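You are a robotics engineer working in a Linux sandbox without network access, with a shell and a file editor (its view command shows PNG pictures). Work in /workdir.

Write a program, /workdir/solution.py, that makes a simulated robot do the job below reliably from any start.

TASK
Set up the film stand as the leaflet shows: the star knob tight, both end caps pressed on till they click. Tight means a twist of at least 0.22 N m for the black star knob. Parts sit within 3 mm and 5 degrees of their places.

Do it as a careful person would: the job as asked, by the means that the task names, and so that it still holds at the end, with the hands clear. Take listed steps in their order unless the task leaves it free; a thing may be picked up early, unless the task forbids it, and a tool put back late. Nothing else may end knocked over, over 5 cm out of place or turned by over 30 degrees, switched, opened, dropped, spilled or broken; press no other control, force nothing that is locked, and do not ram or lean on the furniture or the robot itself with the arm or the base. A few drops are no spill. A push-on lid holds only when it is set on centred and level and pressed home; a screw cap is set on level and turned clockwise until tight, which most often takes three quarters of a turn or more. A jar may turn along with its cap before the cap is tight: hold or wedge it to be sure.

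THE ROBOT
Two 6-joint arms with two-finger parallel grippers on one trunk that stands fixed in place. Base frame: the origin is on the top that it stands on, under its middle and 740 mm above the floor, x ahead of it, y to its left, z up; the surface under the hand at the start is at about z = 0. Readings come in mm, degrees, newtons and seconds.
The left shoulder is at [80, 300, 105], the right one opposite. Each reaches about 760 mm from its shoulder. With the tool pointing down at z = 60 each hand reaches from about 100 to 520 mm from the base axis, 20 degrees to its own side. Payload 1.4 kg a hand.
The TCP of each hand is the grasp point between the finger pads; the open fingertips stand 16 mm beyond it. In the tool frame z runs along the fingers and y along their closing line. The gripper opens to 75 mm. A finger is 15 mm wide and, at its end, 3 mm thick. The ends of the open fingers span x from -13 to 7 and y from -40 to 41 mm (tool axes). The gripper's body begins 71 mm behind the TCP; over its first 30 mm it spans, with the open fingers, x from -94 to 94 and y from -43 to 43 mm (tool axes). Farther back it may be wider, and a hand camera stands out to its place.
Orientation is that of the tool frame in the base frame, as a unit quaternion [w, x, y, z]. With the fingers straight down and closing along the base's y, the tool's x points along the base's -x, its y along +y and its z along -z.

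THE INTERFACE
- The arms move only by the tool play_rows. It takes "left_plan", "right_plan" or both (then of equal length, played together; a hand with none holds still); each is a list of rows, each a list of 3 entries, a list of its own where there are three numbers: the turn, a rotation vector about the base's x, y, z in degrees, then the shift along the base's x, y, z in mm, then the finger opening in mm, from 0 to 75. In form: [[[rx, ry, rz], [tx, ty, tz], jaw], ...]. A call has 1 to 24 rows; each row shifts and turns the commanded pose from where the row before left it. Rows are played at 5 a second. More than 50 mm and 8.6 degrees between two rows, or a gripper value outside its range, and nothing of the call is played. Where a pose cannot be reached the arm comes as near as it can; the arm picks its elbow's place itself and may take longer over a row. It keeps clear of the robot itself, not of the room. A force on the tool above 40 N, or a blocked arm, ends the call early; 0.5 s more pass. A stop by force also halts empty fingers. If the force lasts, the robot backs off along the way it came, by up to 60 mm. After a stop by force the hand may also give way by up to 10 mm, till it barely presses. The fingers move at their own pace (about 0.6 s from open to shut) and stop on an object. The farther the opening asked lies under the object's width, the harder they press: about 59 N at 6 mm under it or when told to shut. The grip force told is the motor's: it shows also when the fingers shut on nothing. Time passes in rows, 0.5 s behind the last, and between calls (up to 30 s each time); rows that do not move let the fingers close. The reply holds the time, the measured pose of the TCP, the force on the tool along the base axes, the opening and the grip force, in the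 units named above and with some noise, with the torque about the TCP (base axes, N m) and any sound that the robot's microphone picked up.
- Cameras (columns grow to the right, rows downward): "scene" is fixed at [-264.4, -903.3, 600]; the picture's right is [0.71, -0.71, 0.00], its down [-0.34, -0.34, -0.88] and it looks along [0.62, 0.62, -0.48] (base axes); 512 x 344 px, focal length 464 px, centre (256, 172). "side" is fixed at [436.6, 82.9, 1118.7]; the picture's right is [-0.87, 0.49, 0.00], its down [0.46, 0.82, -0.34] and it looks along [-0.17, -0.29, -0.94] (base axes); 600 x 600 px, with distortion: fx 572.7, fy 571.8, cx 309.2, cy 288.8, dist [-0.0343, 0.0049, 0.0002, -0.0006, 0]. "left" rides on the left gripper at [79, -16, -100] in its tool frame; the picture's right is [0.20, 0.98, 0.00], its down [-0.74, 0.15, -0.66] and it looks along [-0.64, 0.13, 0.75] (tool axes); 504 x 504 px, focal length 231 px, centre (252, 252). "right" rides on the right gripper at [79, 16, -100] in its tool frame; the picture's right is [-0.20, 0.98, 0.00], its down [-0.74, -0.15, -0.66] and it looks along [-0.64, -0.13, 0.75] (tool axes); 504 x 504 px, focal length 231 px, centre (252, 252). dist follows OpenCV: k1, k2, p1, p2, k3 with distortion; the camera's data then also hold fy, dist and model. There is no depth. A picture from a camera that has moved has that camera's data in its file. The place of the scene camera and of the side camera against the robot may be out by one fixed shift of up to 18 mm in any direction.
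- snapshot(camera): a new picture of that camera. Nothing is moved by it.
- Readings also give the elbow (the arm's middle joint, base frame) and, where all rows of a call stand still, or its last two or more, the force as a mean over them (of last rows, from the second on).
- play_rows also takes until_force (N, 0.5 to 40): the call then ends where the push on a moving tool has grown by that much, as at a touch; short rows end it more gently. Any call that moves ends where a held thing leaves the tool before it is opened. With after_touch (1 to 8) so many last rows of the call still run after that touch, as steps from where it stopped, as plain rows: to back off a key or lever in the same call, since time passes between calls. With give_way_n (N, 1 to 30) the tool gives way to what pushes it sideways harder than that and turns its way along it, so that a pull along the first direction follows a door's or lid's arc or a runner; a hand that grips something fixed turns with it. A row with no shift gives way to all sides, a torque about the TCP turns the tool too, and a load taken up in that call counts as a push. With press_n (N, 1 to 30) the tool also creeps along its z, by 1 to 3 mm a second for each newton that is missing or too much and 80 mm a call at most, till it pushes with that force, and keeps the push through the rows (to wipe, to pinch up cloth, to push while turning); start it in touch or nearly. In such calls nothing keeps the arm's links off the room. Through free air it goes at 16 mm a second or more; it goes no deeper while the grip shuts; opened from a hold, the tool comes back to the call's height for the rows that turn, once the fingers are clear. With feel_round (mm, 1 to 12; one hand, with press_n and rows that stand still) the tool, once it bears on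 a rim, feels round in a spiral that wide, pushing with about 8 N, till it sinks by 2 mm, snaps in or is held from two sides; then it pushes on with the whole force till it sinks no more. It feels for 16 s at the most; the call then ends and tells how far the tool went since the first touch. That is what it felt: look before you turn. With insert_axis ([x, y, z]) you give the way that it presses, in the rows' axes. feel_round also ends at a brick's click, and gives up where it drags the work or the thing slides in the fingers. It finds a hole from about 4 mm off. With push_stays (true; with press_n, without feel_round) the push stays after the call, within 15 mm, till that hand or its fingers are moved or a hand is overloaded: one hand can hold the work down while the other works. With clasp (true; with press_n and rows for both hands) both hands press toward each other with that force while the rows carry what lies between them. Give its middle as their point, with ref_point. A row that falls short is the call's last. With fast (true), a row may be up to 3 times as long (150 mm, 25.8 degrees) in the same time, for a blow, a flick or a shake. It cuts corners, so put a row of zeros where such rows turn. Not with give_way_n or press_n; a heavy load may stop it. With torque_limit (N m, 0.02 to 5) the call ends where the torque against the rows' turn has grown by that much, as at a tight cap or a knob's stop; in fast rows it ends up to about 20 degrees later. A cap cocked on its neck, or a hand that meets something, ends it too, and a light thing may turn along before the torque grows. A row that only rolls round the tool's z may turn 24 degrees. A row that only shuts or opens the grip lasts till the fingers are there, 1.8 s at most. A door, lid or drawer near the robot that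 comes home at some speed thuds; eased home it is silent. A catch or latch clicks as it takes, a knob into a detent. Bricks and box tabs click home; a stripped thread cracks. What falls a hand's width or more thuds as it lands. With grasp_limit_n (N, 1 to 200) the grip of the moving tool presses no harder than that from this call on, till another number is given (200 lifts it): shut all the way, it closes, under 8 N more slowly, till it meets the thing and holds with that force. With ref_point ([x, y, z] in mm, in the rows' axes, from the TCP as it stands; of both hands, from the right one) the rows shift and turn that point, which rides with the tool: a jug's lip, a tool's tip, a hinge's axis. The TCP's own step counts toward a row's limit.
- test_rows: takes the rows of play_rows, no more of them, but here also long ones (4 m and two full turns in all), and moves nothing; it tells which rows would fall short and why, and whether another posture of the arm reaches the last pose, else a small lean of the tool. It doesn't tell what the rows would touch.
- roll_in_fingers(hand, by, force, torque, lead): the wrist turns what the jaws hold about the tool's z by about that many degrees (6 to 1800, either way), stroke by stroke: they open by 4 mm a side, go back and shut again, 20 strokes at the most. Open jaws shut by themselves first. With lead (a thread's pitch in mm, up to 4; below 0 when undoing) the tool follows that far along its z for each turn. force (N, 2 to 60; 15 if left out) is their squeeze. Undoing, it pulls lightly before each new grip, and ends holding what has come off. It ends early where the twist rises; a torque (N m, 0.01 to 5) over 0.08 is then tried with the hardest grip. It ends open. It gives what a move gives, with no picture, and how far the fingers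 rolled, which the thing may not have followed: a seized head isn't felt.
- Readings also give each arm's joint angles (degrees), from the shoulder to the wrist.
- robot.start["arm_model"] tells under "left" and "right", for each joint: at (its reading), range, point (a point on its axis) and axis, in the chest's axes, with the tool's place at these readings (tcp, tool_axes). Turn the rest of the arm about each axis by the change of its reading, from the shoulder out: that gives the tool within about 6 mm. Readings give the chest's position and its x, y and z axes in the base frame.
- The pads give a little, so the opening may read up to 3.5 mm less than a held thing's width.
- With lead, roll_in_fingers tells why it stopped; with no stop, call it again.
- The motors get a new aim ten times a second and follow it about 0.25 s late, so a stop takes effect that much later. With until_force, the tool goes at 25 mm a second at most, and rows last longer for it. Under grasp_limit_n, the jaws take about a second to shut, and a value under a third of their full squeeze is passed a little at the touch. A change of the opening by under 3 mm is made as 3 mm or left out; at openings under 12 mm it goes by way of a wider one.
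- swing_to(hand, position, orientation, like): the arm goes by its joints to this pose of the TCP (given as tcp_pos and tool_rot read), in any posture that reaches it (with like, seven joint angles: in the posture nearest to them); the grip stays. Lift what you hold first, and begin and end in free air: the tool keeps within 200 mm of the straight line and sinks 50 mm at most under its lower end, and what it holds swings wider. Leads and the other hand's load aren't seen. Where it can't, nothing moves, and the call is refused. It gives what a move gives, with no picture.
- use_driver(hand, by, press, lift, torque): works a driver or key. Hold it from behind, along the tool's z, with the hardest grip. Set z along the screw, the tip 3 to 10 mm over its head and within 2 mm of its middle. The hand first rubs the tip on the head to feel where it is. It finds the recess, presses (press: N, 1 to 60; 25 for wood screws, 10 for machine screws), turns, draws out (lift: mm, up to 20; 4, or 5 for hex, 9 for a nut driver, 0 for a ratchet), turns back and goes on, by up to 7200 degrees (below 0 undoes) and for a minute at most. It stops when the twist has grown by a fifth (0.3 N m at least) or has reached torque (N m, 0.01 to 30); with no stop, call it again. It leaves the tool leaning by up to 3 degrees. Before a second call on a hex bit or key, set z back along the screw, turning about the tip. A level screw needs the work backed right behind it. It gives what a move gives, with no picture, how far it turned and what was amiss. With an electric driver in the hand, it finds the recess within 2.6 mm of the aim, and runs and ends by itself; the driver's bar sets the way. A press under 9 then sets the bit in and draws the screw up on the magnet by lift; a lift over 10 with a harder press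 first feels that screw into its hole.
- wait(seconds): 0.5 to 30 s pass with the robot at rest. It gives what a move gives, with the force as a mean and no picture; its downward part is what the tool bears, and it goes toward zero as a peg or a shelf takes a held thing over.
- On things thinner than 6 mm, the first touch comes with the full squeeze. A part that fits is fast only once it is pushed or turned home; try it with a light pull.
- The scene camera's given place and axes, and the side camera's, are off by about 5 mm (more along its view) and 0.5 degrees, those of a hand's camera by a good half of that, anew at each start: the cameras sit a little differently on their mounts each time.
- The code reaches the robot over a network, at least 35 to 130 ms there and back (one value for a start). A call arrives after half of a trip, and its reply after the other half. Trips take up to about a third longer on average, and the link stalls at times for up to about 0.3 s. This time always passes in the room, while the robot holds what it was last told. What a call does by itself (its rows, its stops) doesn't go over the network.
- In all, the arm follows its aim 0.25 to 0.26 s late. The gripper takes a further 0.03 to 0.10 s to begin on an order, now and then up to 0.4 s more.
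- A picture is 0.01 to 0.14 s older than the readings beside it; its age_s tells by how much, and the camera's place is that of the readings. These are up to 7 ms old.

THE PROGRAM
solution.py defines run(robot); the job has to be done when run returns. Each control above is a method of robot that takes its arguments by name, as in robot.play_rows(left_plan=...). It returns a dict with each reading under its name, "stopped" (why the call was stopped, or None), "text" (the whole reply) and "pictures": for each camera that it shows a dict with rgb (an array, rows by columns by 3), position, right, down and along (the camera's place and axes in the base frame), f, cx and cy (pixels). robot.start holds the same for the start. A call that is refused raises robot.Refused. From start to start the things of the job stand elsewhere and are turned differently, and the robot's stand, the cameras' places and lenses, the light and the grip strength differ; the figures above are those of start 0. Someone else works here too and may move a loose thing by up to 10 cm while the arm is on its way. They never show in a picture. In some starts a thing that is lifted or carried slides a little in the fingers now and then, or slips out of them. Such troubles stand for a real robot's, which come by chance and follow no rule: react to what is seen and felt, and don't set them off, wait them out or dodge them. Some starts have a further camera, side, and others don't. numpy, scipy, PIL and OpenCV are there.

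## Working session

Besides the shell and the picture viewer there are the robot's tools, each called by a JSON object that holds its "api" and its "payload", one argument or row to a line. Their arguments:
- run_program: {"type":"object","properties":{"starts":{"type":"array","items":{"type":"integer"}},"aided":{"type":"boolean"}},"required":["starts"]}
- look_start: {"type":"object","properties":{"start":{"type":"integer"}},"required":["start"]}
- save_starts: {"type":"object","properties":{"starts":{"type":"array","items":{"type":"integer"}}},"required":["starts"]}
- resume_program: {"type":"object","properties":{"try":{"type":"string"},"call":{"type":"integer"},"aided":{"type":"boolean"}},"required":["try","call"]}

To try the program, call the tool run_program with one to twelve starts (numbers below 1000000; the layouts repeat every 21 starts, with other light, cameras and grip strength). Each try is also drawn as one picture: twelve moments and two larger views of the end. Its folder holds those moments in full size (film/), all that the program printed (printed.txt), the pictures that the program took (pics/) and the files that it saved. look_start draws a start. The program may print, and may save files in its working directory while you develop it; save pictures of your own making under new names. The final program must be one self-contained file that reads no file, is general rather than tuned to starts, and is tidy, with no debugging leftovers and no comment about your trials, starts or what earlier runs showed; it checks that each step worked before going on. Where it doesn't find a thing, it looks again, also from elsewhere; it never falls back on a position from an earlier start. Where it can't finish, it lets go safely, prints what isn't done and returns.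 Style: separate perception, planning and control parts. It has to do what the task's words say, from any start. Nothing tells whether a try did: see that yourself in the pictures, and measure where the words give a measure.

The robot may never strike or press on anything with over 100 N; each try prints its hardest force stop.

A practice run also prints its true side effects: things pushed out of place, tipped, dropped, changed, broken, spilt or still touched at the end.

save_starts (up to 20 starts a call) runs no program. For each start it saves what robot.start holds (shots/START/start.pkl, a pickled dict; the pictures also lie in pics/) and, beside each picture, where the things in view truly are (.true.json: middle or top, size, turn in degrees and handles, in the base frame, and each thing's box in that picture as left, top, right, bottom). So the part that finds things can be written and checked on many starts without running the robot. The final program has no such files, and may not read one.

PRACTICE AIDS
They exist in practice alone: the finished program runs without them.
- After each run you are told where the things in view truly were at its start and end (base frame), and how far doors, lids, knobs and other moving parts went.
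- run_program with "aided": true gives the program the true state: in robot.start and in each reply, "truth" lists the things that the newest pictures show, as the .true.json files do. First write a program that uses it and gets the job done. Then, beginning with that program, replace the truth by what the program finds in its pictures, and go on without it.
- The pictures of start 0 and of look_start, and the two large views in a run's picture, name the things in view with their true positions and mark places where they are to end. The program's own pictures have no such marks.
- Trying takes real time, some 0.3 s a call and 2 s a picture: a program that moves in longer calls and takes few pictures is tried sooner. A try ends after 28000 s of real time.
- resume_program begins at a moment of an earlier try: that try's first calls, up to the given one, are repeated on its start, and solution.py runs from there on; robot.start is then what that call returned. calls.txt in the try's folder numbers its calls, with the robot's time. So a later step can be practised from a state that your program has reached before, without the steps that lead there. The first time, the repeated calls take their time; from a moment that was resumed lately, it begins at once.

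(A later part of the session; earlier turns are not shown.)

View /workdir/runs/061_start603/film.png

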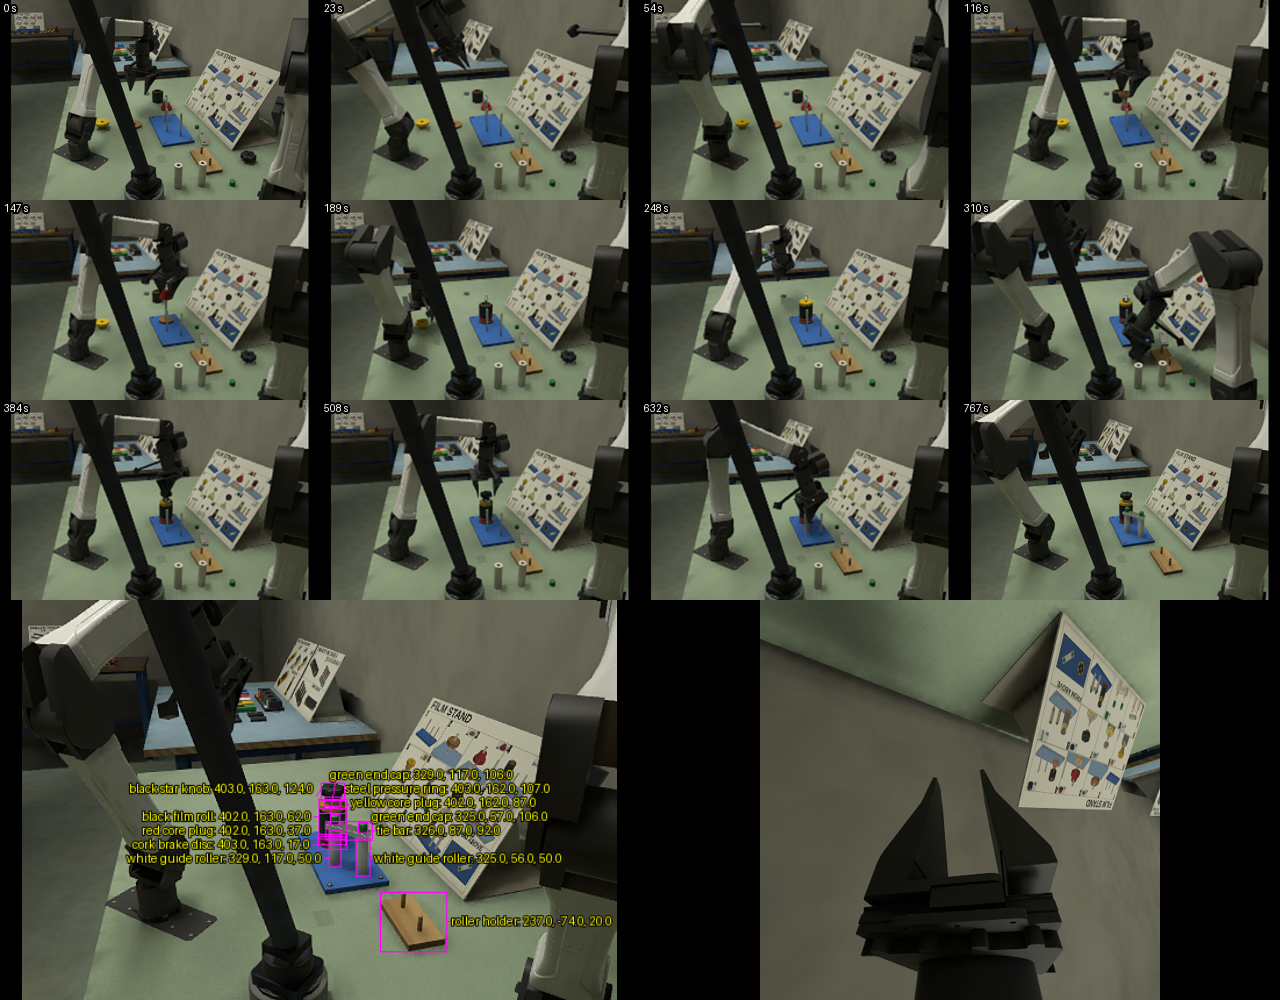

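```bash
cd /workdir; for d in runs/061*; do echo $d $(grep -c "snap\|click" $d/log.txt) $(grep -n "SETBACK" $d/log.txt | cut -c1-80 | tr '\n' ';') $(tail -1 $d/log.txt); done; grep -n "torque_limit" runs/061_start603/log.txt | tail -4 | cut -c1-330; cat src/s5_planning.py
```

```text
runs/061_start600 2 [399 683s] real 968 cpu 109 MB 189
runs/061_start601 2 268:[362 662s] SETBACK the green end cap is not where it was; [425 758s] real 1127 cpu 234 MB 194
runs/061_start602 2 [402 717s] real 967 cpu 106 MB 189
runs/061_start603 2 97:[144 230s] SETBACK the steel pressure ring slipped out of the fingers; [425 767s] real 997 cpu 116 MB 183
runs/061_start604 2 [448 777s] real 1017 cpu 123 MB 187
runs/061_start605 2 [399 754s] real 994 cpu 123 MB 218
runs/061_start606 2 [366 656s] real 835 cpu 91 MB 215
runs/061_start607 2 [438 798s] real 1156 cpu 272 MB 183
runs/061_start608 2 [390 718s] real 915 cpu 100 MB 200
runs/061_start609 2 [365 637s] real 820 cpu 94 MB 208
runs/061_start610 2 [369 648s] real 895 cpu 97 MB 194
runs/061_start611 2 58:[110 199s] SETBACK the black film roll can't be taken as planned; [427 780s] real 1062 cpu 144 MB 198
188:[285 554s]    l 17 [ 1.1  3.9 -0.7] {'torque_limit': 0.2} [402.7, 163.9, 138.3] F [1.3, 1.6, 0.1] M [-0.3, 0.87, 0.07] w 40.6 []
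190:[289 568s]    l 17 [0.6 3.2 0.3] {'torque_limit': 0.2} [403.5, 163.3, 137.3] F [-5.2, 0.8, -5.5] M [-0.13, -0.73, 0.06] w 40.9 []
192:[293 582s]    l 17 [ 1.5  4.2 -1.3] {'torque_limit': 0.2} [403.0, 164.1, 137.7] F [-4.9, 1.8, 0.9] M [-0.25, -0.53, 0.07] w 40.6 []
194:[297 592s] ODD l 17 [1.9 5.5 0.6] {'torque_limit': 0.2} [400.8, 159.8, 136.9] F [-3.0, 2.3, -3.5] M [-0.02, 0.0, -0.12] w 40.6 ['stopped in row 3 (left hand): the torque grew by the amount asked; the commanded pose is now the measured one']


# ======================================================================================
# Planning: grips, free ways and places to set things down
# ======================================================================================

def perch(yaw, roll):
    """A drawn-in posture in which the hand is high above everything."""
    return vec(yaw, -25, 88, 86, 0, roll)


def nearest_hand(point):
    return min(HANDS, key=lambda hand: norm(arm_base(hand) - point))


@dataclass
class Grip:
    """The tool's pose in a held thing's frame.

    Where there is no room to come square to a thing, the closing fingers turn it clockwise by `skew`.
    """
    pose: np.ndarray
    cost: float
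    skew: float = 0.0


def grips(tips, tilts, asides=(0,), skews=(0,)):
    """Grips from above, with the fingertips at a height over the thing's foot."""
    for tilt, aside, skew in itertools.product(tilts, asides, skews):
        pose = tool_pose(np.zeros(3), 0, tilt)
        on_axis, *corners = apply(pose, np.array([(1 + tilt / 15, 0, 16), (-4.4, 0, 16), (6, 0, 16)]))
        pose = shift(aside - on_axis[0], 0, tips - min(corner[2] for corner in corners)) @ pose
        yield Grip(pose, ((tilt - 8) / 14) ** 2 + abs(skew) / 8, skew)


def pinches(thing, height, angle):
    """Grips that turn a thing to an angle from upright: the hand leans one way to take it and the other to leave it."""
    spin = turn(2, thing.kind.symmetry / 2 * (45 < thing.angle < 135))
    depth = 12.5 if thing.kind.width < 20 else 11
    for tilt, way in itertools.product(range(-42, 69, 4), (1, -1)):
        after = tilt + way * (thing.angle - angle)
        if -42 <= after <= 68 and (thing.angle - angle > 20 or tilt % 3 == 0):
            pose = spin @ tool_pose(UP * height, 0, tilt + way * thing.angle) @ shift(-1, 0, -depth)
            yield Grip(pose, ((tilt - 8) / 25) ** 2 + ((after - 8) / 25) ** 2)


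def touches():
    """Poses of the shut hand with its fingertips on the origin. To lean far, it rolls its camera to the side."""
    for tilt, roll in ((8, 0), (24, 0), (40, 0), (55, 0), (60, 90), (60, -90), (68, 90), (68, -90)):
        pose = tool_pose(np.zeros(3), 0, tilt) @ turn(2, roll)
        tips = apply(pose, fingers(0).corners[fingers(0).corners[:, 2] > 15])
        yield shift(-tips[tips[:, 2] < tips[:, 2].min() + 0.1].mean(0)) @ pose


def grip_groups(thing, seat):
    """Groups of grips for taking a thing to a seat, the handier ones first."""
    kind, angle, groups = thing.kind, angle_between(seat.pose[:3, 2], UP), []
    usual, high = kind.tips
    steep = (8, 24, 32) if seat.on_post else (8, 24, 40, 43, 46, 49, 51, 53, 55, 59, 63)
    if angle < 1:
        groups += [grips(usual, range(0, steep[2] + 1, 8)), [*grips(high, steep), *grips(usual, (-8, -16, -24, -32))]]
    if angle < 1 and kind is TIE_BAR:
        groups += [grips(usual, range(-16, 33, 8), asides=(-22, 22)),
                   grips(usual, (-8, 16, *steep[:5]), skews=(-36, -24, -12, 12, 24, 36))]
    if thing.angle > 45 and kind is TIE_BAR:
        on_edge = shift(0, kind.width / 2, kind.height / 2) @ turn(0, 90)
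        groups += [[replace(grip, pose=on_edge @ grip.pose) for grip in grips(15, range(-16, 41, 8))]]
    if thing.angle > 5 and not seat.on_post:
        groups += [pinches(thing, height, angle) for height in kind.pinches]
    return groups


def release_angles(kind, below=360):
    """Angles from upright at which to let go of a thing so that it comes to lie in a rest below some angle."""
    return [angle for rest, most in kind.rests if rest < below for angle in np.unique(np.linspace(rest, most, 3))]


def arm_balls(links):
    """Centres and radii of balls that cover an arm down to its gripper."""
    centres = [apply(link, np.array(balls, float)[:, :3]) for link, balls in zip(links, ARM_BALLS)]
    return np.concatenate(centres, -2), vec(*(ball[3] for balls in ARM_BALLS for ball in balls))


@lru_cache(maxsize=None)
def hand_points(hand, jaw):
    """Points on the hand in the tool's frame, each with the room that it wants round it."""
    parts = ((fingers(jaw).skin(4), 0), (palm(jaw).skin(10), 3), (hand_camera(hand).skin(10), 5))
    return np.vstack([points for points, _ in parts]), np.concatenate([[room] * len(points) for points, room in parts])


@dataclass(eq=False)
class Load:
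    """A thing in a hand, its pose in the tool's frame and how wide it is between the fingers."""
    thing: Thing
    pose: np.ndarray
    width: float = 0.0


@dataclass
class Option:
    """A pose of the tool at which it takes or leaves a thing, reached in a straight line from `away`."""
    cost: float
    pose: np.ndarray
    away: np.ndarray


@dataclass
class Seat:
    """Where a thing is to go: from `rise` above, let go at most `slide` above, with room to turn by `twist`."""
    pose: np.ndarray
    rise: float = 30.0
    slide: float = 0.0
    twist: float = 0.0
    on_post: bool = False


@dataclass
class Transfer:
    cost: float
    hand: str
    thing: Thing
    grip: Grip
    seat: Seat
    pick: Option
    place: Option


@dataclass
class Drag:
    hand: str
    touch: Option
    move: np.ndarray


def cheapest(ways):
    return min(filter(None, ways), key=lambda way: way.cost, default=None)


@dataclass
class Planner:
    """Plans for one arm at a time, while the other is at rest."""
    scene: Scene
    least_gap: float = 2.5  # round the hand where it takes or leaves a thing
    foreseen: tuple = ()  # things to reckon with that are not there yet
    rests: dict = field(default_factory=lambda: {hand: perch(0, 0) for hand in HANDS})
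    failed_picks: list = field(default_factory=list)

    PICK_LIFT, TRAVEL_HEIGHT, DRAG, FREE_ROOMS = 50, 85, 50, (14, 6, 6)

    @property
    def calibration(self):
        return self.scene.calibration

    @property
    def tighter(self):
        """The same planner with less of a margin."""
        return replace(self, least_gap=self.least_gap - 1.5)

    def choose_rests(self):
        """An idle arm turns as far outward as the wall and the leaflet let it."""
        for hand, outward in HANDS.items():
            postures = np.array([perch(outward * yaw, 0) for yaw in range(0, 61, 10)])
            free = np.logical_and.accumulate(self.gaps(hand, postures, 75) > 50)
            self.rests[hand] = postures[max(0, free.sum() - 1)]

    # ---------------------------------------------------------------- room round the arm

    def gaps(self, *args, **options):
        return self.rooms(*args, **options).min(0)

    def rooms(self, hand, joints, jaw, load=None, without=(), close=False):
        """The room round the arm in each posture: to the things and to itself, to the other arm and to the pole.

        Close work may come right down to what lies under it.
        """
        links = self.calibration.links(hand, joints)
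        local, wanted = hand_points(hand, round(jaw))
        if load:
            skin = apply(load.pose, load.thing.kind.shape.skin(6))
            local, wanted = np.vstack([local, skin]), np.r_[wanted, np.ones(len(skin))]
        centres, radii = arm_balls(links)
        points = np.concatenate([apply(links[3], local), centres[:, 4:]], 1).astype(np.float32)
        wanted = np.r_[wanted, radii[4:] + 5]
        lowest = (points[..., 2] - wanted).min(1)
        gaps = np.where(close & (lowest > 1), 50.0, lowest)
        gaps = np.minimum(gaps, (self.scene.wall_distance(points) - wanted - 10).min(1))
        low, high = points.min(1) - 90, points.max(1) + 90
        for solid, pose in self.scene.solids(without, self.foreseen):
            corners = apply(pose, solid.corners)
            first, last = corners.min(0), corners.max(0)
            rows = np.flatnonzero(np.all((high > first) & (low < last), 1) & ~(close & (lowest > last[2] + 1)))
            beyond = np.maximum(first - points[rows], points[rows] - last).max(-1) - wanted
            row, column = np.nonzero(beyond < 25)
            distance = solid.distance(apply(inverse(pose), points[rows[row], column])) - wanted[column]
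            np.minimum.at(gaps, rows[row], np.maximum(distance, beyond[row, column]))
        own = norm(points[:, :len(local), None] - centres[:, None, :4]) - radii[:4]
        return np.array([np.minimum(gaps, own.min((1, 2)) - 5), self.gaps_to_other_arm(hand, points, wanted),
                         self.gaps_as_read(hand, joints, jaw)])

    def gaps_as_read(self, hand, joints, jaw):
        """The robot keeps its hand off its pole by the readings, not by where the hand truly is."""
        tools, gaps = forward(hand, joints), np.full(len(joints), np.inf)
        near = norm(tools[:, :2, 3]) < 180
        if near.any():
            gaps[near] = ROBOT_POLE.distance(apply(tools[near], hand_points(hand, round(jaw))[0][::2])).min(1) + 3
        return gaps

    def gaps_to_other_arm(self, hand, points, wanted):
        other = next(other for other in HANDS if other != hand)
        links = self.calibration.links(other, self.rests[other])
        centres, radii = arm_balls(links)
        centres = np.vstack([centres[1:], apply(links[3], np.array([(-35, 0, -50), (79, 0, -100)]))])
        step = np.r_[0:points.shape[1] - 11:12, points.shape[1] - 11:points.shape[1]]
        return (norm(points[:, step, None] - centres) - wanted[step, None] - np.r_[radii[1:], 90, 45] - 25).min((1, 2))

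    def route(self, hand, start, goal, jaw, load=None, without=()):
        """Postures that lead the arm to the goal through free air, high above the table if it can be; or None."""
        ends = np.array([start, goal])
        end_rooms, end_places = self.rooms(hand, ends, jaw, load, without)[:, None], forward(hand, ends)[:, :3, 3]
        height = self.TRAVEL_HEIGHT + 16 + (load.thing.kind.tips[0] if load else 0)
        random = np.random.default_rng(0)

        def free(a, b, climb):
            line = np.linspace(a, b, int(np.abs(b - a).max() / 2.5) + 2)
            offsets = forward(hand, line)[:, None, :3, 3] - end_places
            floor = np.minimum(height, (end_places[:, 2] + climb * norm(offsets[..., :2])).min(1) - 4)
            if climb and np.any(offsets[:, 0, 2] + end_places[0, 2] < floor):
                return False
            wanted = np.minimum(self.FREE_ROOMS, (end_rooms - 1.5 + 0.15 * np.maximum(norm(offsets) - 40, 0)).min(2).T)
            return np.all(self.rooms(hand, line, jaw, load, without).T >= wanted)

        def exits(joints, climb, scatter):
            tool = self.calibration.tool(hand, joints)
            lifts = [UP * 35, UP * 80] + list(random.normal(UP * 25, (40, 40, 20), (6 * scatter, 3)))
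            ways = [[joints]] + [[joints, self.calibration.joints(hand, shift(lift) @ tool)] for lift in lifts]
            ways = [way for way in ways if np.isfinite(way).all() and free(way[0], way[-1], climb)]
            for way, share in itertools.product(list(ways), (0.3, 0.6, 1.0)):
                high = way[-1] + share * (perch(joints[0], joints[5]) - way[-1])
                ways.append(way + [within_limits(hand, high + scatter * random.normal(0, (12, 9, 12, 15, 9, 25)), 1)])
            return [way for way in ways if np.isfinite(way).all() and free(*([joints] + way)[-2:], climb)]

        if free(start, goal, 0.6):
            return [goal]
        for climb, scatter in ((0.6, 0), (0, 0), (0, 1), (0, 1), (0, 2)):
            pairs = itertools.product(exits(start, climb, scatter), exits(goal, climb, scatter))
            for out, back in sorted(pairs, key=lambda p: np.abs(np.diff(p[0] + p[1][::-1], axis=0)).max(1).sum())[:40]:
                if free(out[-1], back[-1], climb):
                    return out[1:] + back[::-1]
        return None

    # ---------------------------------------------------------------- grips

    def rate(self, hand, poses, shifts, jaw, without):
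        """The cost of working at each of the tool's poses after each shift; infinite where it can't be."""
        shifted = np.array([poses] * len(shifts))
        shifted[..., :3, 3] += np.reshape(shifts, (len(shifts), -1, 3))
        joints = self.calibration.joints(hand, shifted)
        reached = np.isfinite(joints).all(-1) & np.isfinite(joints[-1]).all(-1)
        costs = np.full(reached.shape, np.inf)
        if reached.any():
            joints = joints[reached]
            gaps = self.gaps(hand, joints, jaw, without=without, close=True)
            low, high = JOINT_LIMITS[hand]
            strain = np.maximum(0, 1 - np.minimum(joints - low, high - joints) / 10).sum(1)
            cost = 16 / np.clip(gaps, 1, 16) + strain + np.abs(joints[:, 4]) / 60 + np.abs(joints[:, 5]) / 200
            costs[reached] = np.where(gaps > self.least_gap, cost, np.inf)
        return costs

    def rate_sight(self, hand, thing, tool, without=()):
        """The cost of what hides a thing from the camera at a pose of the tool; infinite if too much does."""
        eye, points = (tool @ CAMERA_MOUNT[hand])[:3, 3], thing.inside
        shown = np.ones(len(points), bool)
        for other in [self.scene.stand] + self.scene.things:
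            if other not in (thing, *without) and norm(other.place - thing.place) < 220:
                rays = (points - eye) @ other.pose[:3, :3]
                shown &= other.kind.shape.entry(apply(inverse(other.pose), eye), rays, 2.0) > 1
        return 5 * (1 - shown.mean()) if shown.mean() > 0.35 else np.inf

    def rate_picks(self, hand, thing, poses, aways, without=()):
        """The cost of taking a thing at each of the tool's poses; the camera has to see it on the way down."""
        shifts = [share * aways for share in (0, 0.28, 0.6, 1)]
        costs = self.rate(hand, poses, shifts, thing.kind.opening, (thing, *without)).max(0)
        for k in np.flatnonzero(np.isfinite(costs)):
            failures = sum(norm(difference(poses[k], pose)) < 20 for pose in self.failed_picks)
            costs[k] += self.rate_sight(hand, thing, shift(aways[k]) @ poses[k], without)
            costs[k] += 8 * failures if failures < 2 else np.inf
        return costs

    def is_free(self, thing, seat, without=()):
        """Whether no loose thing is in a thing's own way down to its seat."""
        poses = np.array([raised(seat.pose, height) for height in np.arange(0, seat.rise, 5)])
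        points = apply(poses, thing.kind.shape.skin(6))
        near = [t for t in self.scene.things
                if not t.fitted and t not in (thing, *without) and norm(t.place - seat.pose[:3, 3]) < 200]
        return all(other.kind.shape.distance(apply(inverse(other.pose), points)).min() > 4 for other in near)

    def pick(self, hand, thing, grip, without=()):
        """The best way to take a thing with a grip, or None. A slanting approach keeps square to the closing line."""
        poses, outward = [], direction(bearing(hand, thing.middle))
        for end in thing.ends:
            first = 0 if thing.kind.symmetry else heading((UP + 0.01 * outward) @ end[:3, :3])
            poses += list(end @ turn(2, first + np.arange(0, 360, thing.kind.symmetry or 15)) @ grip.pose)
        poses = np.array(poses)
        poses = turned(poses[(np.abs(poses[:, 2, 1]) < 0.52) & (poses[:, 2, 2] < -0.35)], thing.middle, grip.skew)
        for back in (0, 45) if len(poses) else ():
            level = np.cross(poses[:, :3, 1], UP)
            aways = UP * self.PICK_LIFT - back * level * (level @ outward)[:, None]
            costs = self.rate_picks(hand, thing, poses, aways, without) + 8 * np.abs(poses[:, 2, 1])
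            if np.isfinite(costs).any():
                return Option(costs.min() + back / 10, poses[costs.argmin()], aways[costs.argmin()])
        return None

    def place(self, hand, thing, hold, seat, without=()):
        """The best way to bring a thing to its seat while the tool has the pose `hold` in its frame, or None."""
        kind = thing.kind
        poses = seat.pose @ turn(2, np.arange(0, 360, 180 if kind is TIE_BAR else 15)) @ hold
        if seat.pose[2, 2] < 0.9999:
            poses = turned(poses[poses[:, 2, 2].argmin()], Thing(kind, seat.pose).middle, np.arange(0, 360, 15))
        drops = np.arange(0, seat.slide + 1, 5.0)
        heights = np.r_[drops, np.linspace(drops[-1], seat.rise + 2, 5)[1:]]
        costs = self.rate(hand, poses, np.outer(heights, UP), kind.opening, (thing, *without))
        turns = [np.roll(costs, step, 1) for step in range(round(seat.twist / 15) + 1)]
        costs[:-1] = np.max(turns, 0)[:-1]
        costs = np.maximum.accumulate(costs[::-1])[::-1][:len(drops)] + drops[:, None] / 8
        if not np.isfinite(costs).any():
            return None
        drop, best = np.unravel_index(costs.argmin(), costs.shape)
        return Option(costs[drop, best], raised(poses[best], drops[drop]), UP * (seat.rise - drops[drop]))

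    def transfer(self, thing, seat, without=()):
        """The best way for one hand to take a thing to its seat, or None."""
        if not self.is_free(thing, seat, without):
            return None
        for group in grip_groups(thing, seat):
            ways = []
            for hand, grip in itertools.product(HANDS, group):
                pick = self.pick(hand, thing, grip, without)
                place = pick and self.place(hand, thing, grip.pose, seat, without)
                if place:
                    ways.append(Transfer(pick.cost + place.cost + grip.cost, hand, thing, grip, seat, pick, place))
            for way in sorted(ways, key=lambda way: way.cost)[:5]:
                if self.is_passable(way, without):
                    return way
        return None

    def above(self, hand, option):
        """The posture from which an option's straight approach begins."""
        return self.calibration.joints(hand, shift(option.away) @ option.pose, margin=-1.0)

    def is_passable(self, way, without):
        """Whether the arm can get from its rest to the thing, and with the thing to its seat."""
        hand, thing = way.hand, way.thing
        first, second = self.above(hand, way.pick), self.above(hand, way.place)
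        return (self.route(hand, self.rests[hand], first, thing.kind.opening, without=without) and self.route(
            hand, first, second, thing.kind.width, Load(thing, inverse(way.grip.pose)), (thing, *without)))

    # ---------------------------------------------------------------- detours

    def free_seats(self, thing, hands, angle=0):
        """Bare places amid the things and the robot's feet; first those that are roomy, handy and off its pole."""
        scene, rest = self.scene, thing.kind.resting(angle)
        cells = scene.cells[::4, ::4][ndimage.binary_erosion(scene.bare, iterations=3)[::4, ::4]]
        solids = scene.solids([thing])
        known = np.vstack([apply(pose, solid.corners) for solid, pose in solids])
        planes = ConvexHull(known[known[:, 2] < 15, :2]).equations
        cells = cells[(cells[:, :2] @ planes[:, :2].T + planes[:, 2]).max(1) < -40]
        room = np.min([solid.distance(apply(inverse(pose), cells + 5 * UP)) for solid, pose in solids], 0)
        room -= norm(apply(rest, thing.kind.shape.corners)[:, :2]).max()
        costs = 100 / np.clip(room, 1, 100) + sum(
            ((norm(cells - arm_base(hand) * (1, 1, 0)) - 370) / 110) ** 2 for hand in hands)
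        costs += np.maximum(0, 220 - cells[:, 0]) / 20
        costs[(room < 20) | (cells[:, 0] < 110)] = np.inf
        while np.isfinite(costs).any():
            cell = cells[costs.argmin()]
            costs[norm(cells - cell) < 50] = np.inf
            between = np.mean([bearing(hand, cell) for hand in hands])
            for yaw in (between + 90, between)[:1 + (thing.kind is TIE_BAR)]:
                yield Seat(shift(cell) @ turn(2, yaw) @ rest)

    def parking(self, thing, seat=None, without=()):
        """A transfer to a free place on the table, from which the thing can go on to its seat if one is given."""
        hands = [nearest_hand(thing.place), nearest_hand((seat or thing).pose[:3, 3])]
        ways = []
        stops = (stop for stop in self.free_seats(thing, hands) if norm(stop.pose[:3, 3] - thing.place) > 60)
        for stop in itertools.islice(stops, 12):
            second = seat and self.transfer(Thing(thing.kind, stop.pose), seat, (thing, *without))
            first = (second or not seat) and self.transfer(thing, stop, without)
            if first:
                ways.append(replace(first, cost=first.cost + (second.cost + 1.5 if second else 0)))
            if len(ways) == 3:
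                break
        return cheapest(ways)

    def righting(self, thing, without=()):
        """A transfer that leaves a fallen thing upright, or where it tips into a rest that is nearer to upright."""
        for angle in release_angles(thing.kind, below=thing.angle - 20):
            for stop in itertools.islice(self.free_seats(thing, [nearest_hand(thing.place)], angle), 5):
                way = self.transfer(thing, stop, without)
                if way:
                    return way
        return None

    def relaying(self, thing, without=()):
        """A transfer of a fallen thing to where it lies handy for being righted."""
        angle = min((rest for rest, _ in thing.kind.rests), key=lambda rest: abs(rest - thing.angle))
        for stop in itertools.islice(self.free_seats(thing, [nearest_hand(thing.place)], angle), 6):
            way = self.transfer(thing, stop, without)
            if way and self.righting(Thing(thing.kind, stop.pose), (thing, *without)):
                return way
        return None

    def next_transfer(self, things, seat=None):
        """What to do next to get one of the things to the seat, or else to a free place: move it or clear its way."""
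        def best(without=()):
            fallen = [thing for thing in things if thing.angle > 20]
            direct = cheapest(self.transfer(thing, seat, without) for thing in things if seat)
            if direct and direct.pick.cost < 5:
                return direct
            return (cheapest([direct] + [self.parking(thing, seat, without) for thing in things if thing.angle < 45])
                    or cheapest(self.righting(thing, without) for thing in fallen)
                    or cheapest(self.relaying(thing, without) for thing in fallen))

        def nearness(other):
            return min(norm(other.place - it.pose[:3, 3]) for it in [seat] + things if it)

        way = best()
        for other in sorted((t for t in self.scene.loose() if t not in things), key=nearness)[:3]:
            way = way or (best([other]) and self.parking(other))
        return way

    def drag(self, thing):
        """A way to pull a low thing toward a free place with the shut fingertips on its top, or None.

        A thing that would roll out from under them is pushed from behind instead.
        """
        def room(move):
            return self.scene.clearance(thing, move + 3 * UP)

        corners = apply(thing.pose, thing.kind.shape.corners)
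        top, rolls = vec(*thing.middle[:2], corners[:, 2].max()), 45 < thing.angle < 135 and thing.kind is not TIE_BAR
        stops = itertools.islice(self.free_seats(thing, [nearest_hand(thing.place)]), 30)
        moves = [direction(heading(stop.pose[:3, 3] - top)) * self.DRAG for stop in stops if np.ptp(corners[:, 2]) < 58]
        moves = [move for move in moves if min(room(move * k / 5) for k in range(1, 6)) > min(room(0), 2.5) - 0.5]
        for move, touch in itertools.product(sorted(moves, key=lambda move: -min(room(move), 30)), touches()):
            ahead, low = move / self.DRAG, UP * (15 - top[2] if rolls else 3)
            poses = shift(top - rolls * (((top - corners) @ ahead).max() + 7) * ahead) @ turn(2, np.arange(0, 360, 15))
            shifts = [35 * UP + move / 2, low, low + move / 2, low + move]
            costs = np.array([self.rate(hand, poses @ touch, shifts, 0, [thing]).max(0) for hand in HANDS])
            for side, k in np.argwhere(np.isfinite(costs)):
                costs[side, k] += self.rate_sight(list(HANDS)[side], thing, shift(shifts[0]) @ poses[k] @ touch)
            side, best = np.unravel_index(costs.argmin(), costs.shape)
            if np.isfinite(costs).any():
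                return Drag(list(HANDS)[side], Option(costs.min(), poses[best] @ touch, shifts[0]), move)
        return None

    def can_take(self, thing):
        tries = itertools.product(itertools.chain(*grip_groups(thing, Seat(thing.pose))), HANDS)
        return any(self.pick(hand, thing, grip, self.scene.loose()) for grip, hand in tries)

    def gets_hemmed_in(self, thing):
        """Whether the steps before a thing's own would take away the room that a hand needs to take it."""
        turn_of_thing = max(k for k, step in enumerate(STEPS) if step.kind is thing.kind)
        stack = tuple(Thing(step.kind, self.scene.stand.pose @ step.pose) for step in STEPS[:turn_of_thing])
        return any(not replace(now, foreseen=stack).can_take(thing) and now.can_take(thing)
                   for now in (self, replace(self, least_gap=6)))

    def precaution(self):
        """A transfer that gets a part into the open before the growing stack hems it in, or None."""
        for thing in self.scene.loose():
            way = not thing.stay and self.gets_hemmed_in(thing) and self.next_transfer([thing])
            if way:
                return way
            thing.stay = True
        return None

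    def set_aside(self, hand, joints, load):
        """A way to put a held thing on a free place, as upright as can be, or None."""
        for angle in release_angles(load.thing.kind):
            for stop in itertools.islice(self.free_seats(load.thing, [hand], angle), 10):
                place = self.place(hand, load.thing, inverse(load.pose), replace(stop, slide=5))
                if place and self.route(hand, joints, self.above(hand, place), load.width, load):
                    return place
        return None

    # ---------------------------------------------------------------- looking

    def lookouts(self, hand):
        """Postures high above the table from which to look for things."""
        postures = np.array([(yaw, *stretch, 0, roll) for yaw in range(-90, 91, 18) for roll in (-108, -60, 60, 108)
                             for stretch in ((-25, 88, 86), (0, 80, 75), (20, 60, 70))], float)
        return postures[self.gaps(hand, postures, 75) > 20]

    def close_ups(self, hand, thing):
        """Postures just above a thing, or else short of it, from which to look at it."""
        yaw = bearing(hand, thing.middle)
        for short in (0, 50, 100):
            poses = [tool_pose(thing.middle + height * UP - short * direction(yaw), yaw, tilt) @ turn(2, roll)
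                     for height in (65, 100, 140) for tilt in (0, 20, 40) for roll in range(-100, 101, 40)]
            postures = self.calibration.joints(hand, np.array(poses))
            postures = postures[np.isfinite(postures).all(1)]
            postures = postures[self.gaps(hand, postures, 75) > 15] if len(postures) else postures
            if len(postures) > 3:
                break
        return postures

    def best_views(self, pictures, points, weights, without=()):
        """Orders pictures not yet taken by how much they would show of the weighted points."""
        def rough(picture):
            local = apply(inverse(self.calibration.camera(picture)), points)
            pixels = picture.pixels(local)
            return (picture.inside(pixels, 20) & (pixels[:, 1] < 270)) @ (weights / np.maximum(norm(local), 280) ** 2)

        return sorted(sorted(pictures, key=rough)[-12:], key=lambda p: -self.scene.sight(p, points, without) @ weights)

    def best_close_ups(self, pictures, thing, earlier):
        """Orders pictures not yet taken by how large and steeply they would show a thing, and from how new a side."""
        def line_of_sight(picture):
            return self.calibration.camera(picture)[:3, 3] - thing.middle

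        def worth(picture):
            shown = self.scene.view(picture, [thing]).open_to(thing.inside).mean()
            novelty = min([40] + [angle_between(line_of_sight(picture), line_of_sight(other)) for other in earlier])
            return shown ** 2 * novelty * line_of_sight(picture)[2] / norm(line_of_sight(picture)) ** 2

        return sorted(pictures, key=worth)[:-13:-1]
```

```bash
cd /workdir; cat src/s2_models.py; cat t74.py; cat off.py
```

```text
# ======================================================================================
# Models: the shapes of the parts, the stand and the robot
# ======================================================================================

def along_line(a, b, spacing):
    """Rows of a point, and the stretch of line that it stands for, from a to b."""
    count = max(1, round(norm(b - a) / spacing))
    return [(a + (b - a) * (k + 0.5) / count, (b - a) / count) for k in range(count)]


class Solid:
    """A convex body. An edge sample holds a point, a tangent and the normals on both sides."""

    def __init__(self, corners):
        corners = np.asarray(corners, float)
        hull = ConvexHull(corners)
        self.corners = corners[hull.vertices]
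        self.planes = np.unique(hull.equations.round(5), axis=0)
        self.middle = (corners.min(0) + corners.max(0)) / 2
        self.radius = norm(corners - self.middle).max()
        normals, edges = hull.equations[:, :3], []
        for face, others in enumerate(hull.neighbors):
            for k, other in enumerate(others):
                if face < other and normals[face] @ normals[other] < 0.9999:
                    ends = corners[np.delete(hull.simplices[face], k)]
                    edges += [(*sample, normals[face], normals[other])
                              for sample in along_line(*ends, max(1.5, self.radius / 40))]
        self.edges = np.array(edges)

    def distance(self, points):
        return (points @ self.planes[:, :3].T + self.planes[:, 3]).max(-1)

    def entry(self, eye, rays, swell):
        """At what multiple of each ray it enters the swollen body; infinity where it misses."""
        result = np.full(len(rays), np.inf)
        near = norm(np.cross(rays, self.middle - eye)) < (self.radius + 2 * abs(swell)) * norm(rays)
        if near.any():
            speed = rays[near] @ self.planes[:, :3].T + 1e-9
            reach = (swell - self.planes[:, 3] - self.planes[:, :3] @ eye) / speed
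            enter = np.where(speed < 0, reach, 0).max(1)
            leave = np.where(speed > 0, reach, np.inf).min(1)
            result[near] = np.where(enter < leave, enter, np.inf)
        return result


def circle(radius, z, at=(0, 0), sides=40):
    a = np.linspace(0, 2 * np.pi, sides, endpoint=False)
    return np.c_[at[0] + radius * np.cos(a), at[1] + radius * np.sin(a), np.full(sides, z)]


def lathe(*profile, at=(0, 0), sides=40):
    """A convex turned body from (radius, height) pairs."""
    return Solid(np.vstack([circle(radius, z, at, sides) for radius, z in profile]))


def block(xs, ys, zs):
    return Solid(list(itertools.product(xs, ys, zs)))


def rim(radius, z, facing=1, at=(0, 0)):
    """Edge samples round a hole in a level face."""
    points = circle(radius, z, at, max(16, int(4 * radius)))
    tangents = (np.roll(points, -1, 0) - np.roll(points, 1, 0)) / 2
    normals = np.tile(UP * facing, (len(points), 1))
    return np.stack([points, tangents, normals, normals], 1)


class Shape:
    """A thing made of convex bodies, with the rims of its holes. A smooth one shows no creases."""

    def __init__(self, *solids, rims=(), smooth=False):
        self.solids, self.smooth = solids, smooth
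        self.edges = np.concatenate([solid.edges for solid in solids] + list(rims))
        self.corners = np.vstack([solid.corners for solid in solids])
        self.radius = norm(self.corners[:, :2]).max()

    def distance(self, points):
        return np.min([solid.distance(points) for solid in self.solids], 0)

    def entry(self, eye, rays, swell):
        return np.min([solid.entry(eye, rays, swell) for solid in self.solids], 0)

    @lru_cache(maxsize=None)
    def skin(self, spacing):
        """Points spread over the surface."""
        points = [self.corners, self.edges[:, 0]]
        for solid in self.solids:
            low, high = solid.corners.min(0), solid.corners.max(0)
            axes = [np.linspace(a, b, int((b - a) / spacing) + 2) for a, b in zip(low, high)]
            grid = np.stack(np.meshgrid(*axes), -1).reshape(-1, 3)
            depths = grid @ solid.planes[:, :3].T + solid.planes[:, 3]
            depth, normal = depths.max(1), solid.planes[depths.argmax(1), :3]
            points.append((grid - normal * depth[:, None])[(depth < 0.1) & (depth > -spacing / 2)])
        points = np.vstack(points)
        points = points[self.distance(points) > -0.5]
        return points[np.unique(np.round(points / spacing), axis=0, return_index=True)[1]]


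@dataclass(frozen=True, eq=False)
class Kind:
    """A sort of thing. Its frame lies in the middle of its foot, as it stands in the assembly.

    The shapes follow the edges that a camera sees, which lie a little inside the rounded corners.
    """
    name: str
    colour: str
    shape: Shape
    height: float
    width: float = 0.0  # across its y, where it is held
    tips: tuple = ()  # how far above its foot the fingertips are in the usual grip and in a high one
    pinches: tuple = ()  # how far above its foot it can be pinched for turning it over
    rests: tuple = ((0, 0),)  # angles from upright at which it can lie, and from which it still tips back there
    symmetry: float = 0.0  # it looks the same after a turn by this; 0 stands for any turn
    two_ended: bool = False
    count: int = 1

    @property
    def opening(self):
        return min(75.0, self.width + 17.0)

    def resting(self, angle):
        """Its pose on the table with its middle over the origin and its axis leaning by an angle toward x."""
        pose = turn(1, angle) @ turn(2, self.symmetry / 2 * (45 < angle < 135)) @ shift(0, 0, -self.height / 2)
        inset = self.shape.corners[:, 2].min() * abs(pose[2, 2])
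        return raised(pose, inset - apply(pose, self.shape.corners)[:, 2].min())


def drum(radius, height, hole, bevel):
    return Shape(lathe((radius, bevel), (radius, height - bevel)),
                 rims=[rim(hole, height - bevel), rim(hole, bevel, -1)])


def plug(flange_up):
    def level(z):
        return 30 - z if flange_up else z
    return Shape(lathe((27, level(0.4)), (27, level(9.5))),
                 lathe((18.6, level(9.5)), (18.6, level(18.6)), (15.5, level(30))),
                 rims=[rim(5.9, level(30), 1 - 2 * flange_up), rim(5.6, level(0.4), 2 * flange_up - 1)])


def star_knob():
    profile = ((7.7, 8), (8, 8.3), (8, 22.2), (7.4, 23.5), (6.2, 24))
    lobes = [lathe(*profile, at=direction(yaw) * 16, sides=16) for yaw in range(0, 360, 60)]
    return Shape(lathe((13, 0), (13, 24), sides=24), *lobes, rims=[rim(5.3, 24), rim(5.3, 0, -1)], smooth=True)


def film_roll():
    return Shape(lathe((27.6, 4.6), (27.6, 55.4)), lathe((21.8, 0), (21.8, 60)), rims=[rim(19, 60), rim(19, 0, -1)])


def tie_bar():
    return Shape(block((-42, 42), (-12, 12), (0.2, 9.8)),
                 rims=[rim(4.5, z, facing, (x, 0)) for x in (-30.1, 30.1) for z, facing in ((9.8, 1), (0.2, -1))])


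def end_cap():
    profile = ((7.3, 0.2), (7.68, 0.7), (7.68, 14.3), (6.6, 15.2), (5, 15.7))
    return Shape(lathe(*profile), rims=[rim(5, 0.2, -1)], smooth=True)


def roller_holder():
    return Shape(block((-60, 60), (-30, 30), (0.5, 11.5)),
                 *(lathe((3.5, 11.5), (3.5, 40), at=(x, 0), sides=12) for x in (-30, 30)))


CORK = Kind("cork brake disc", "brown", drum(30, 10, 5.5, 0.3), height=10, width=60, tips=(2.5, 4.5),
            pinches=(5,), rests=((0, 50), (90, 90)), two_ended=True)
RED_PLUG = Kind("red core plug", "red", plug(flange_up=False), height=30, width=54, tips=(2.5, 14),
                pinches=(5, 23), rests=((0, 50), (119, 128), (180, 180)))
FILM_ROLL = Kind("black film roll", "dusky", film_roll(), height=60, width=56, tips=(24, 36),
                 pinches=(30, 42), rests=((0, 20), (90, 90)), two_ended=True)
YELLOW_PLUG = Kind("yellow core plug", "yellow", plug(flange_up=True), height=30, width=54, tips=(18, 21),
                   pinches=(25, 7), rests=((0, 24), (61, 98), (180, 180)))
RING = Kind("steel pressure ring", "pale", drum(16, 10, 6.2, 0.2), height=10, width=32, tips=(2.5, 4.5),
            pinches=(5,), rests=((0, 45), (90, 90)), two_ended=True)
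KNOB = Kind("black star knob", "black", star_knob(), height=24, width=42, tips=(8, 13),
            pinches=(14,), rests=((0, 24), (90, 104), (180, 180)), symmetry=60)
ROLLER = Kind("white guide roller", "pale", drum(11, 75, 4.5, 0.4), height=75, width=22, tips=(42, 58),
              pinches=(60, 45), rests=((0, 4), (90, 90)), two_ended=True, count=2)
TIE_BAR = Kind("tie bar", "pale", tie_bar(), height=10, width=24, tips=(2.5, 4.5),
               pinches=(6,), rests=((0, 58), (90, 90)), symmetry=180, two_ended=True)
CAP = Kind("green end cap", "green", end_cap(), height=16, width=16, tips=(4, 8),
           pinches=(8,), rests=((0, 24), (90, 115), (180, 180)), count=2)
HOLDER = Kind("roller holder", "brown", roller_holder(), height=40, symmetry=180)
LOOSE_KINDS = (HOLDER, RED_PLUG, YELLOW_PLUG, CORK, FILM_ROLL, KNOB, CAP, ROLLER, TIE_BAR, RING)

SPINDLE, PINS = vec(0, 55, 126), (vec(-20, -30, 108), vec(20, -75, 108))
STAND = Kind("film stand", "blue", Shape(block((-60, 60), (-115, 115), (0.7, 11)), *(
    lathe((radius, 11), (radius, top[2] - 1.1), (radius - 1.1, top[2]), at=top, sides=24)
    for top, radius in ((SPINDLE, 4.7), (PINS[0], 3.85), (PINS[1], 3.85)))), height=126, symmetry=360)


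@dataclass(frozen=True, eq=False)
class Step:
    """A step of the leaflet: what goes over which post, the height at which its foot ends up,
    and how far it may slide down by itself where the gripper has no room to follow."""
    kind: Kind
    post: np.ndarray
    height: float
    slide: float = 0.0

    @property
    def depth(self):
        return self.post[2] - self.height

    @property
    def pose(self):
        """The part's place in the stand's frame."""
        return shift(*self.post[:2], self.height) @ turn(2, heading(PINS[1] - PINS[0]))


STEPS = (
    Step(CORK, SPINDLE, 12, slide=60), Step(RED_PLUG, SPINDLE, 22, slide=50), Step(FILM_ROLL, SPINDLE, 32, slide=10),
    Step(YELLOW_PLUG, SPINDLE, 72, slide=10), Step(RING, SPINDLE, 102), Step(KNOB, SPINDLE, 112),
    Step(ROLLER, PINS[0], 12, slide=20), Step(ROLLER, PINS[1], 12, slide=20),
    Step(TIE_BAR, (PINS[0] + PINS[1]) / 2, 87), Step(CAP, PINS[0], 98), Step(CAP, PINS[1], 98))


def prism(half_length, *section):
    return Solid([(x, y, z) for x in (-half_length, half_length) for y, z in section])


LEAFLET = Kind("leaflet", "paper", Shape(prism(210, (-96, 3), (-93, 1.5), (46, 263.5), (43, 265))),
               height=265, symmetry=360)
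LEAFLET_BULK = Shape(prism(210, (-97, 0), (-97, 4), (42, 266), (48, 266), (97, 0)))

FINGER_SECTIONS = ((16, -4.4, 2.7), (-11, -29.3, 7.5), (-24, -41.2, 12.9), (-42, -60, 20.6), (-51, -94, 24.5),
                   (-70, -94, 24.5))


def finger_solids(jaw, sections):
    """Both fingers between cross-sections, each given as its z, its farthest x and its thickness."""
    return [Solid([(x, side * (jaw / 2 + w), z) for z, far, thick in pair for x in (far, 6) for w in (0, thick)])
            for side in (1, -1) for pair in zip(sections, sections[1:])]


@lru_cache(maxsize=None)
def fingers(jaw):
    """The slender ends of the fingers in the tool's frame."""
    return Shape(*finger_solids(jaw, FINGER_SECTIONS[:3]), smooth=True)


@lru_cache(maxsize=None)
def palm(jaw):
    """The rest of the gripper in the tool's frame."""
    return Shape(*finger_solids(jaw, FINGER_SECTIONS[2:]), block((-94, 4), (-45, 45), (-100, -64)))


@lru_cache(maxsize=None)
def hand_camera(hand):
    """The camera and its stick in the tool's frame."""
    lens = CAMERA_MOUNT[hand]
    body = apply(lens, np.array(list(itertools.product((-16, 16), (-16, 16), (-28, -1)))))
    stick = [(x, y + dy, z + dz) for x, y, z in ((-20, 0, -125), lens[:3, 3] - lens[:3, 2] * 18)
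             for dy in (-7, 7) for dz in (-7, 7)]
    return Shape(Solid(body), Solid(stick))


ARM_BALLS = (
    ((0, 0, 0, 52), (0, 0, 65, 42), (0, 0, 130, 42), (0, 0, 195, 45), (0, 0, 264, 60)),
    ((40, 0, 55, 55), (100, 0, 60, 36), (150, 0, 60, 35), (200, 0, 60, 35), (245, 0, 60, 42)),
    ((0, 0, 35, 40), (0, 0, 0, 40), (60, 0, 0, 42)),
    ((-44, 0, -140, 38), (-44, 0, -110, 38)))

ROBOT_POLE = Shape(
    lathe((51, 0), (51, 42), sides=16), lathe((46, 42), (46, 56), (31, 100), sides=12),
    Solid(np.vstack([circle(23, 95, at=(4, 0), sides=8), circle(28, 700, at=(-235, 0), sides=8)])))
ROBOT_FEET = Shape(
    *(block((22, 98), (y - 102, y + 102), (0, 4)) for y in (-300, 300)),
    *(lathe((36, 0), (48, 60), (48, 140), at=(60, y), sides=12) for y in (-300, 300)), *ROBOT_POLE.solids)


@dataclass(eq=False)
class Thing:
    """A thing of the job and where it is believed to be."""
    kind: Kind
    pose: np.ndarray
    quality: float = 0.0
    fitted: bool = False
    stay: bool = False  # it may stay where it is till its turn comes
    askew: bool = False  # it leans or hangs on something instead of lying in one of its rests

    @property
    def place(self):
        return self.pose[:3, 3]

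    @property
    def middle(self):
        return apply(self.pose, UP * self.kind.height / 2)

    @property
    def bottom(self):
        return apply(self.pose, self.kind.shape.corners)[:, 2].min()

    @property
    def angle(self):
        """How far it is from upright."""
        angle = angle_between(self.pose[:3, 2], UP)
        return min(angle, 180 - angle) if self.kind.two_ended else angle

    @property
    def reversed(self):
        """Its pose if it were turned end for end."""
        return self.pose @ shift(0, 0, self.kind.height) @ turn(0, 180)

    @property
    def ends(self):
        """The poses in which it looks as it does, apart from turns about its axis."""
        return [self.pose] + [self.reversed] * self.kind.two_ended

    @property
    def inside(self):
        """Some points a little under its surface."""
        skin = self.kind.shape.skin(6)
        return 0.75 * apply(self.pose, skin[::len(skin) // 60 | 1]) + 0.25 * self.middle

    def play(self, across, up, yaw):
        """The covariance of its pose if its middle and its heading are in doubt by so much."""
        lever, lean = np.eye(6), 2 + yaw / 2 if self.askew else 0.1
        lever[:3, 3:] = np.radians(np.cross(np.eye(3), self.place - self.middle).T)
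        shows_yaw = self.kind.symmetry or abs(self.pose[2, 2]) < 0.99
        return lever @ spread(across, across, up + 2 * self.askew, lean, lean, yaw if shows_yaw else 0.1) @ lever.T

    def overlaps(self, other):
        """Whether the two would fill much of the same room."""
        return any((a.kind.shape.distance(apply(inverse(a.pose), b.inside)) < 0).mean() > 0.15
                   for a, b in ((self, other), (other, self)))
from off import *
import time,re
n=int(re.search(r"\[(\d+) \d+s\] STATE fitted red",open('runs/060_start509/log.txt').read())[1])
J,_=state('060_start509',n); S=J.scene; P=J.planner.tighter
t=[t for t in S.things if t.kind is FILM_ROLL][0]; t.pose=shift(638,140,0)
print(apply(inverse(S.leaflet.pose),t.place),S.clearance(t))
if __name__=='__main__':
  for tips in (36,46):
    for tilt in range(0,69,4):
        g=next(grips(tips,(tilt,))); poses=t.pose@turn(2,np.arange(0,360,5))@g.pose
        j=S.calibration.joints('left',poses); ok=np.isfinite(j).all(1)
        if ok.any():
            gp=P.gaps('left',j[ok],73,without=[t],close=True); k=gp.argmax()
            print(tips,tilt,ok.sum(),gp.max().round(1),np.arange(0,360,5)[ok][k],j[ok][k].round(),P.pick('left',t,g) is not None)
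# offline helpers with hooks: load states and pictures
import build, sys, glob, pickle, io
src=open('/workdir/sol.py').read()+open('/workdir/hooks.py').read()
exec(compile(src,'sol+hooks','exec'),globals())
_F=sys.stdout
from mont import mont
class Fake: start=None; Refused=Exception
def state(run,n): return load_state(Fake(),f'/workdir/runs/{run}*/state{n}.pkl')
def pics(run):
    f=glob.glob(f'/workdir/runs/{run}*/pics.pkl')[0]; P=pickle.load(open(f,'rb'))
    for d in P:
        if 'file' in d: d['jpg']=np.fromfile(f[:-8]+d['file'],np.uint8)
    return P
def pic(run,n):
    d=next(d for d in pics(run) if d['n']==n)
    return Picture(d['hand'],dict(rgb=cv2.imdecode(d['jpg'],1),f=d['f'],cx=d['c'][0]+.5,cy=d['c'][1]+.5),d['joints'],d['jaw'])
def draw(view,items,pad=14,size=600,whole=False):
    os_=[Outline(view,s,p,most=300) for s,p in items]; px=np.vstack([o.pixels for o in os_])
    if len(px)==0 or whole: lo,hi=np.zeros(2,int),np.array([503,503])
    else: lo=np.maximum(px.min(0)-pad,0).astype(int); hi=np.minimum(px.max(0)+pad,503).astype(int)
    k=size/max(hi-lo)
    c=cv2.resize((255*(view.picture.rgb[lo[1]:hi[1],lo[0]:hi[0],::-1]/255.)**.75).astype(np.uint8),None,fx=k,fy=k,interpolation=cv2.INTER_CUBIC)
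    for o in os_:
        for p,ou in zip(o.pixels,o.outer): cv2.circle(c,tuple((((p-lo+.5)*k-.5)*16).astype(int).tolist()),14,(255,0,255) if ou else (255,255,0),-1,cv2.LINE_AA,4)
    return c
KN=_KN
import json
def raw_pics(run,J,lo=1,hi=10**6,jaw=10):
    out=[]
    for f in sorted(glob.glob(f'/workdir/runs/{run}*/pics/*_[lr]*.json')):
        n=int(f.split('/')[-1][:3]); hand=f.split('_')[-1][:-5]
        if not lo<=n<=hi: continue
        d=json.load(open(f)); d['rgb']=cv2.imread(f[:-4]+'png')[...,::-1]; a=J.arms[hand]
        p=Picture(hand,d,solve_joints(hand,camera_of(d)@inverse(a.mount)),jaw,a.cast); p.n=n; out.append(p)
    return out
```

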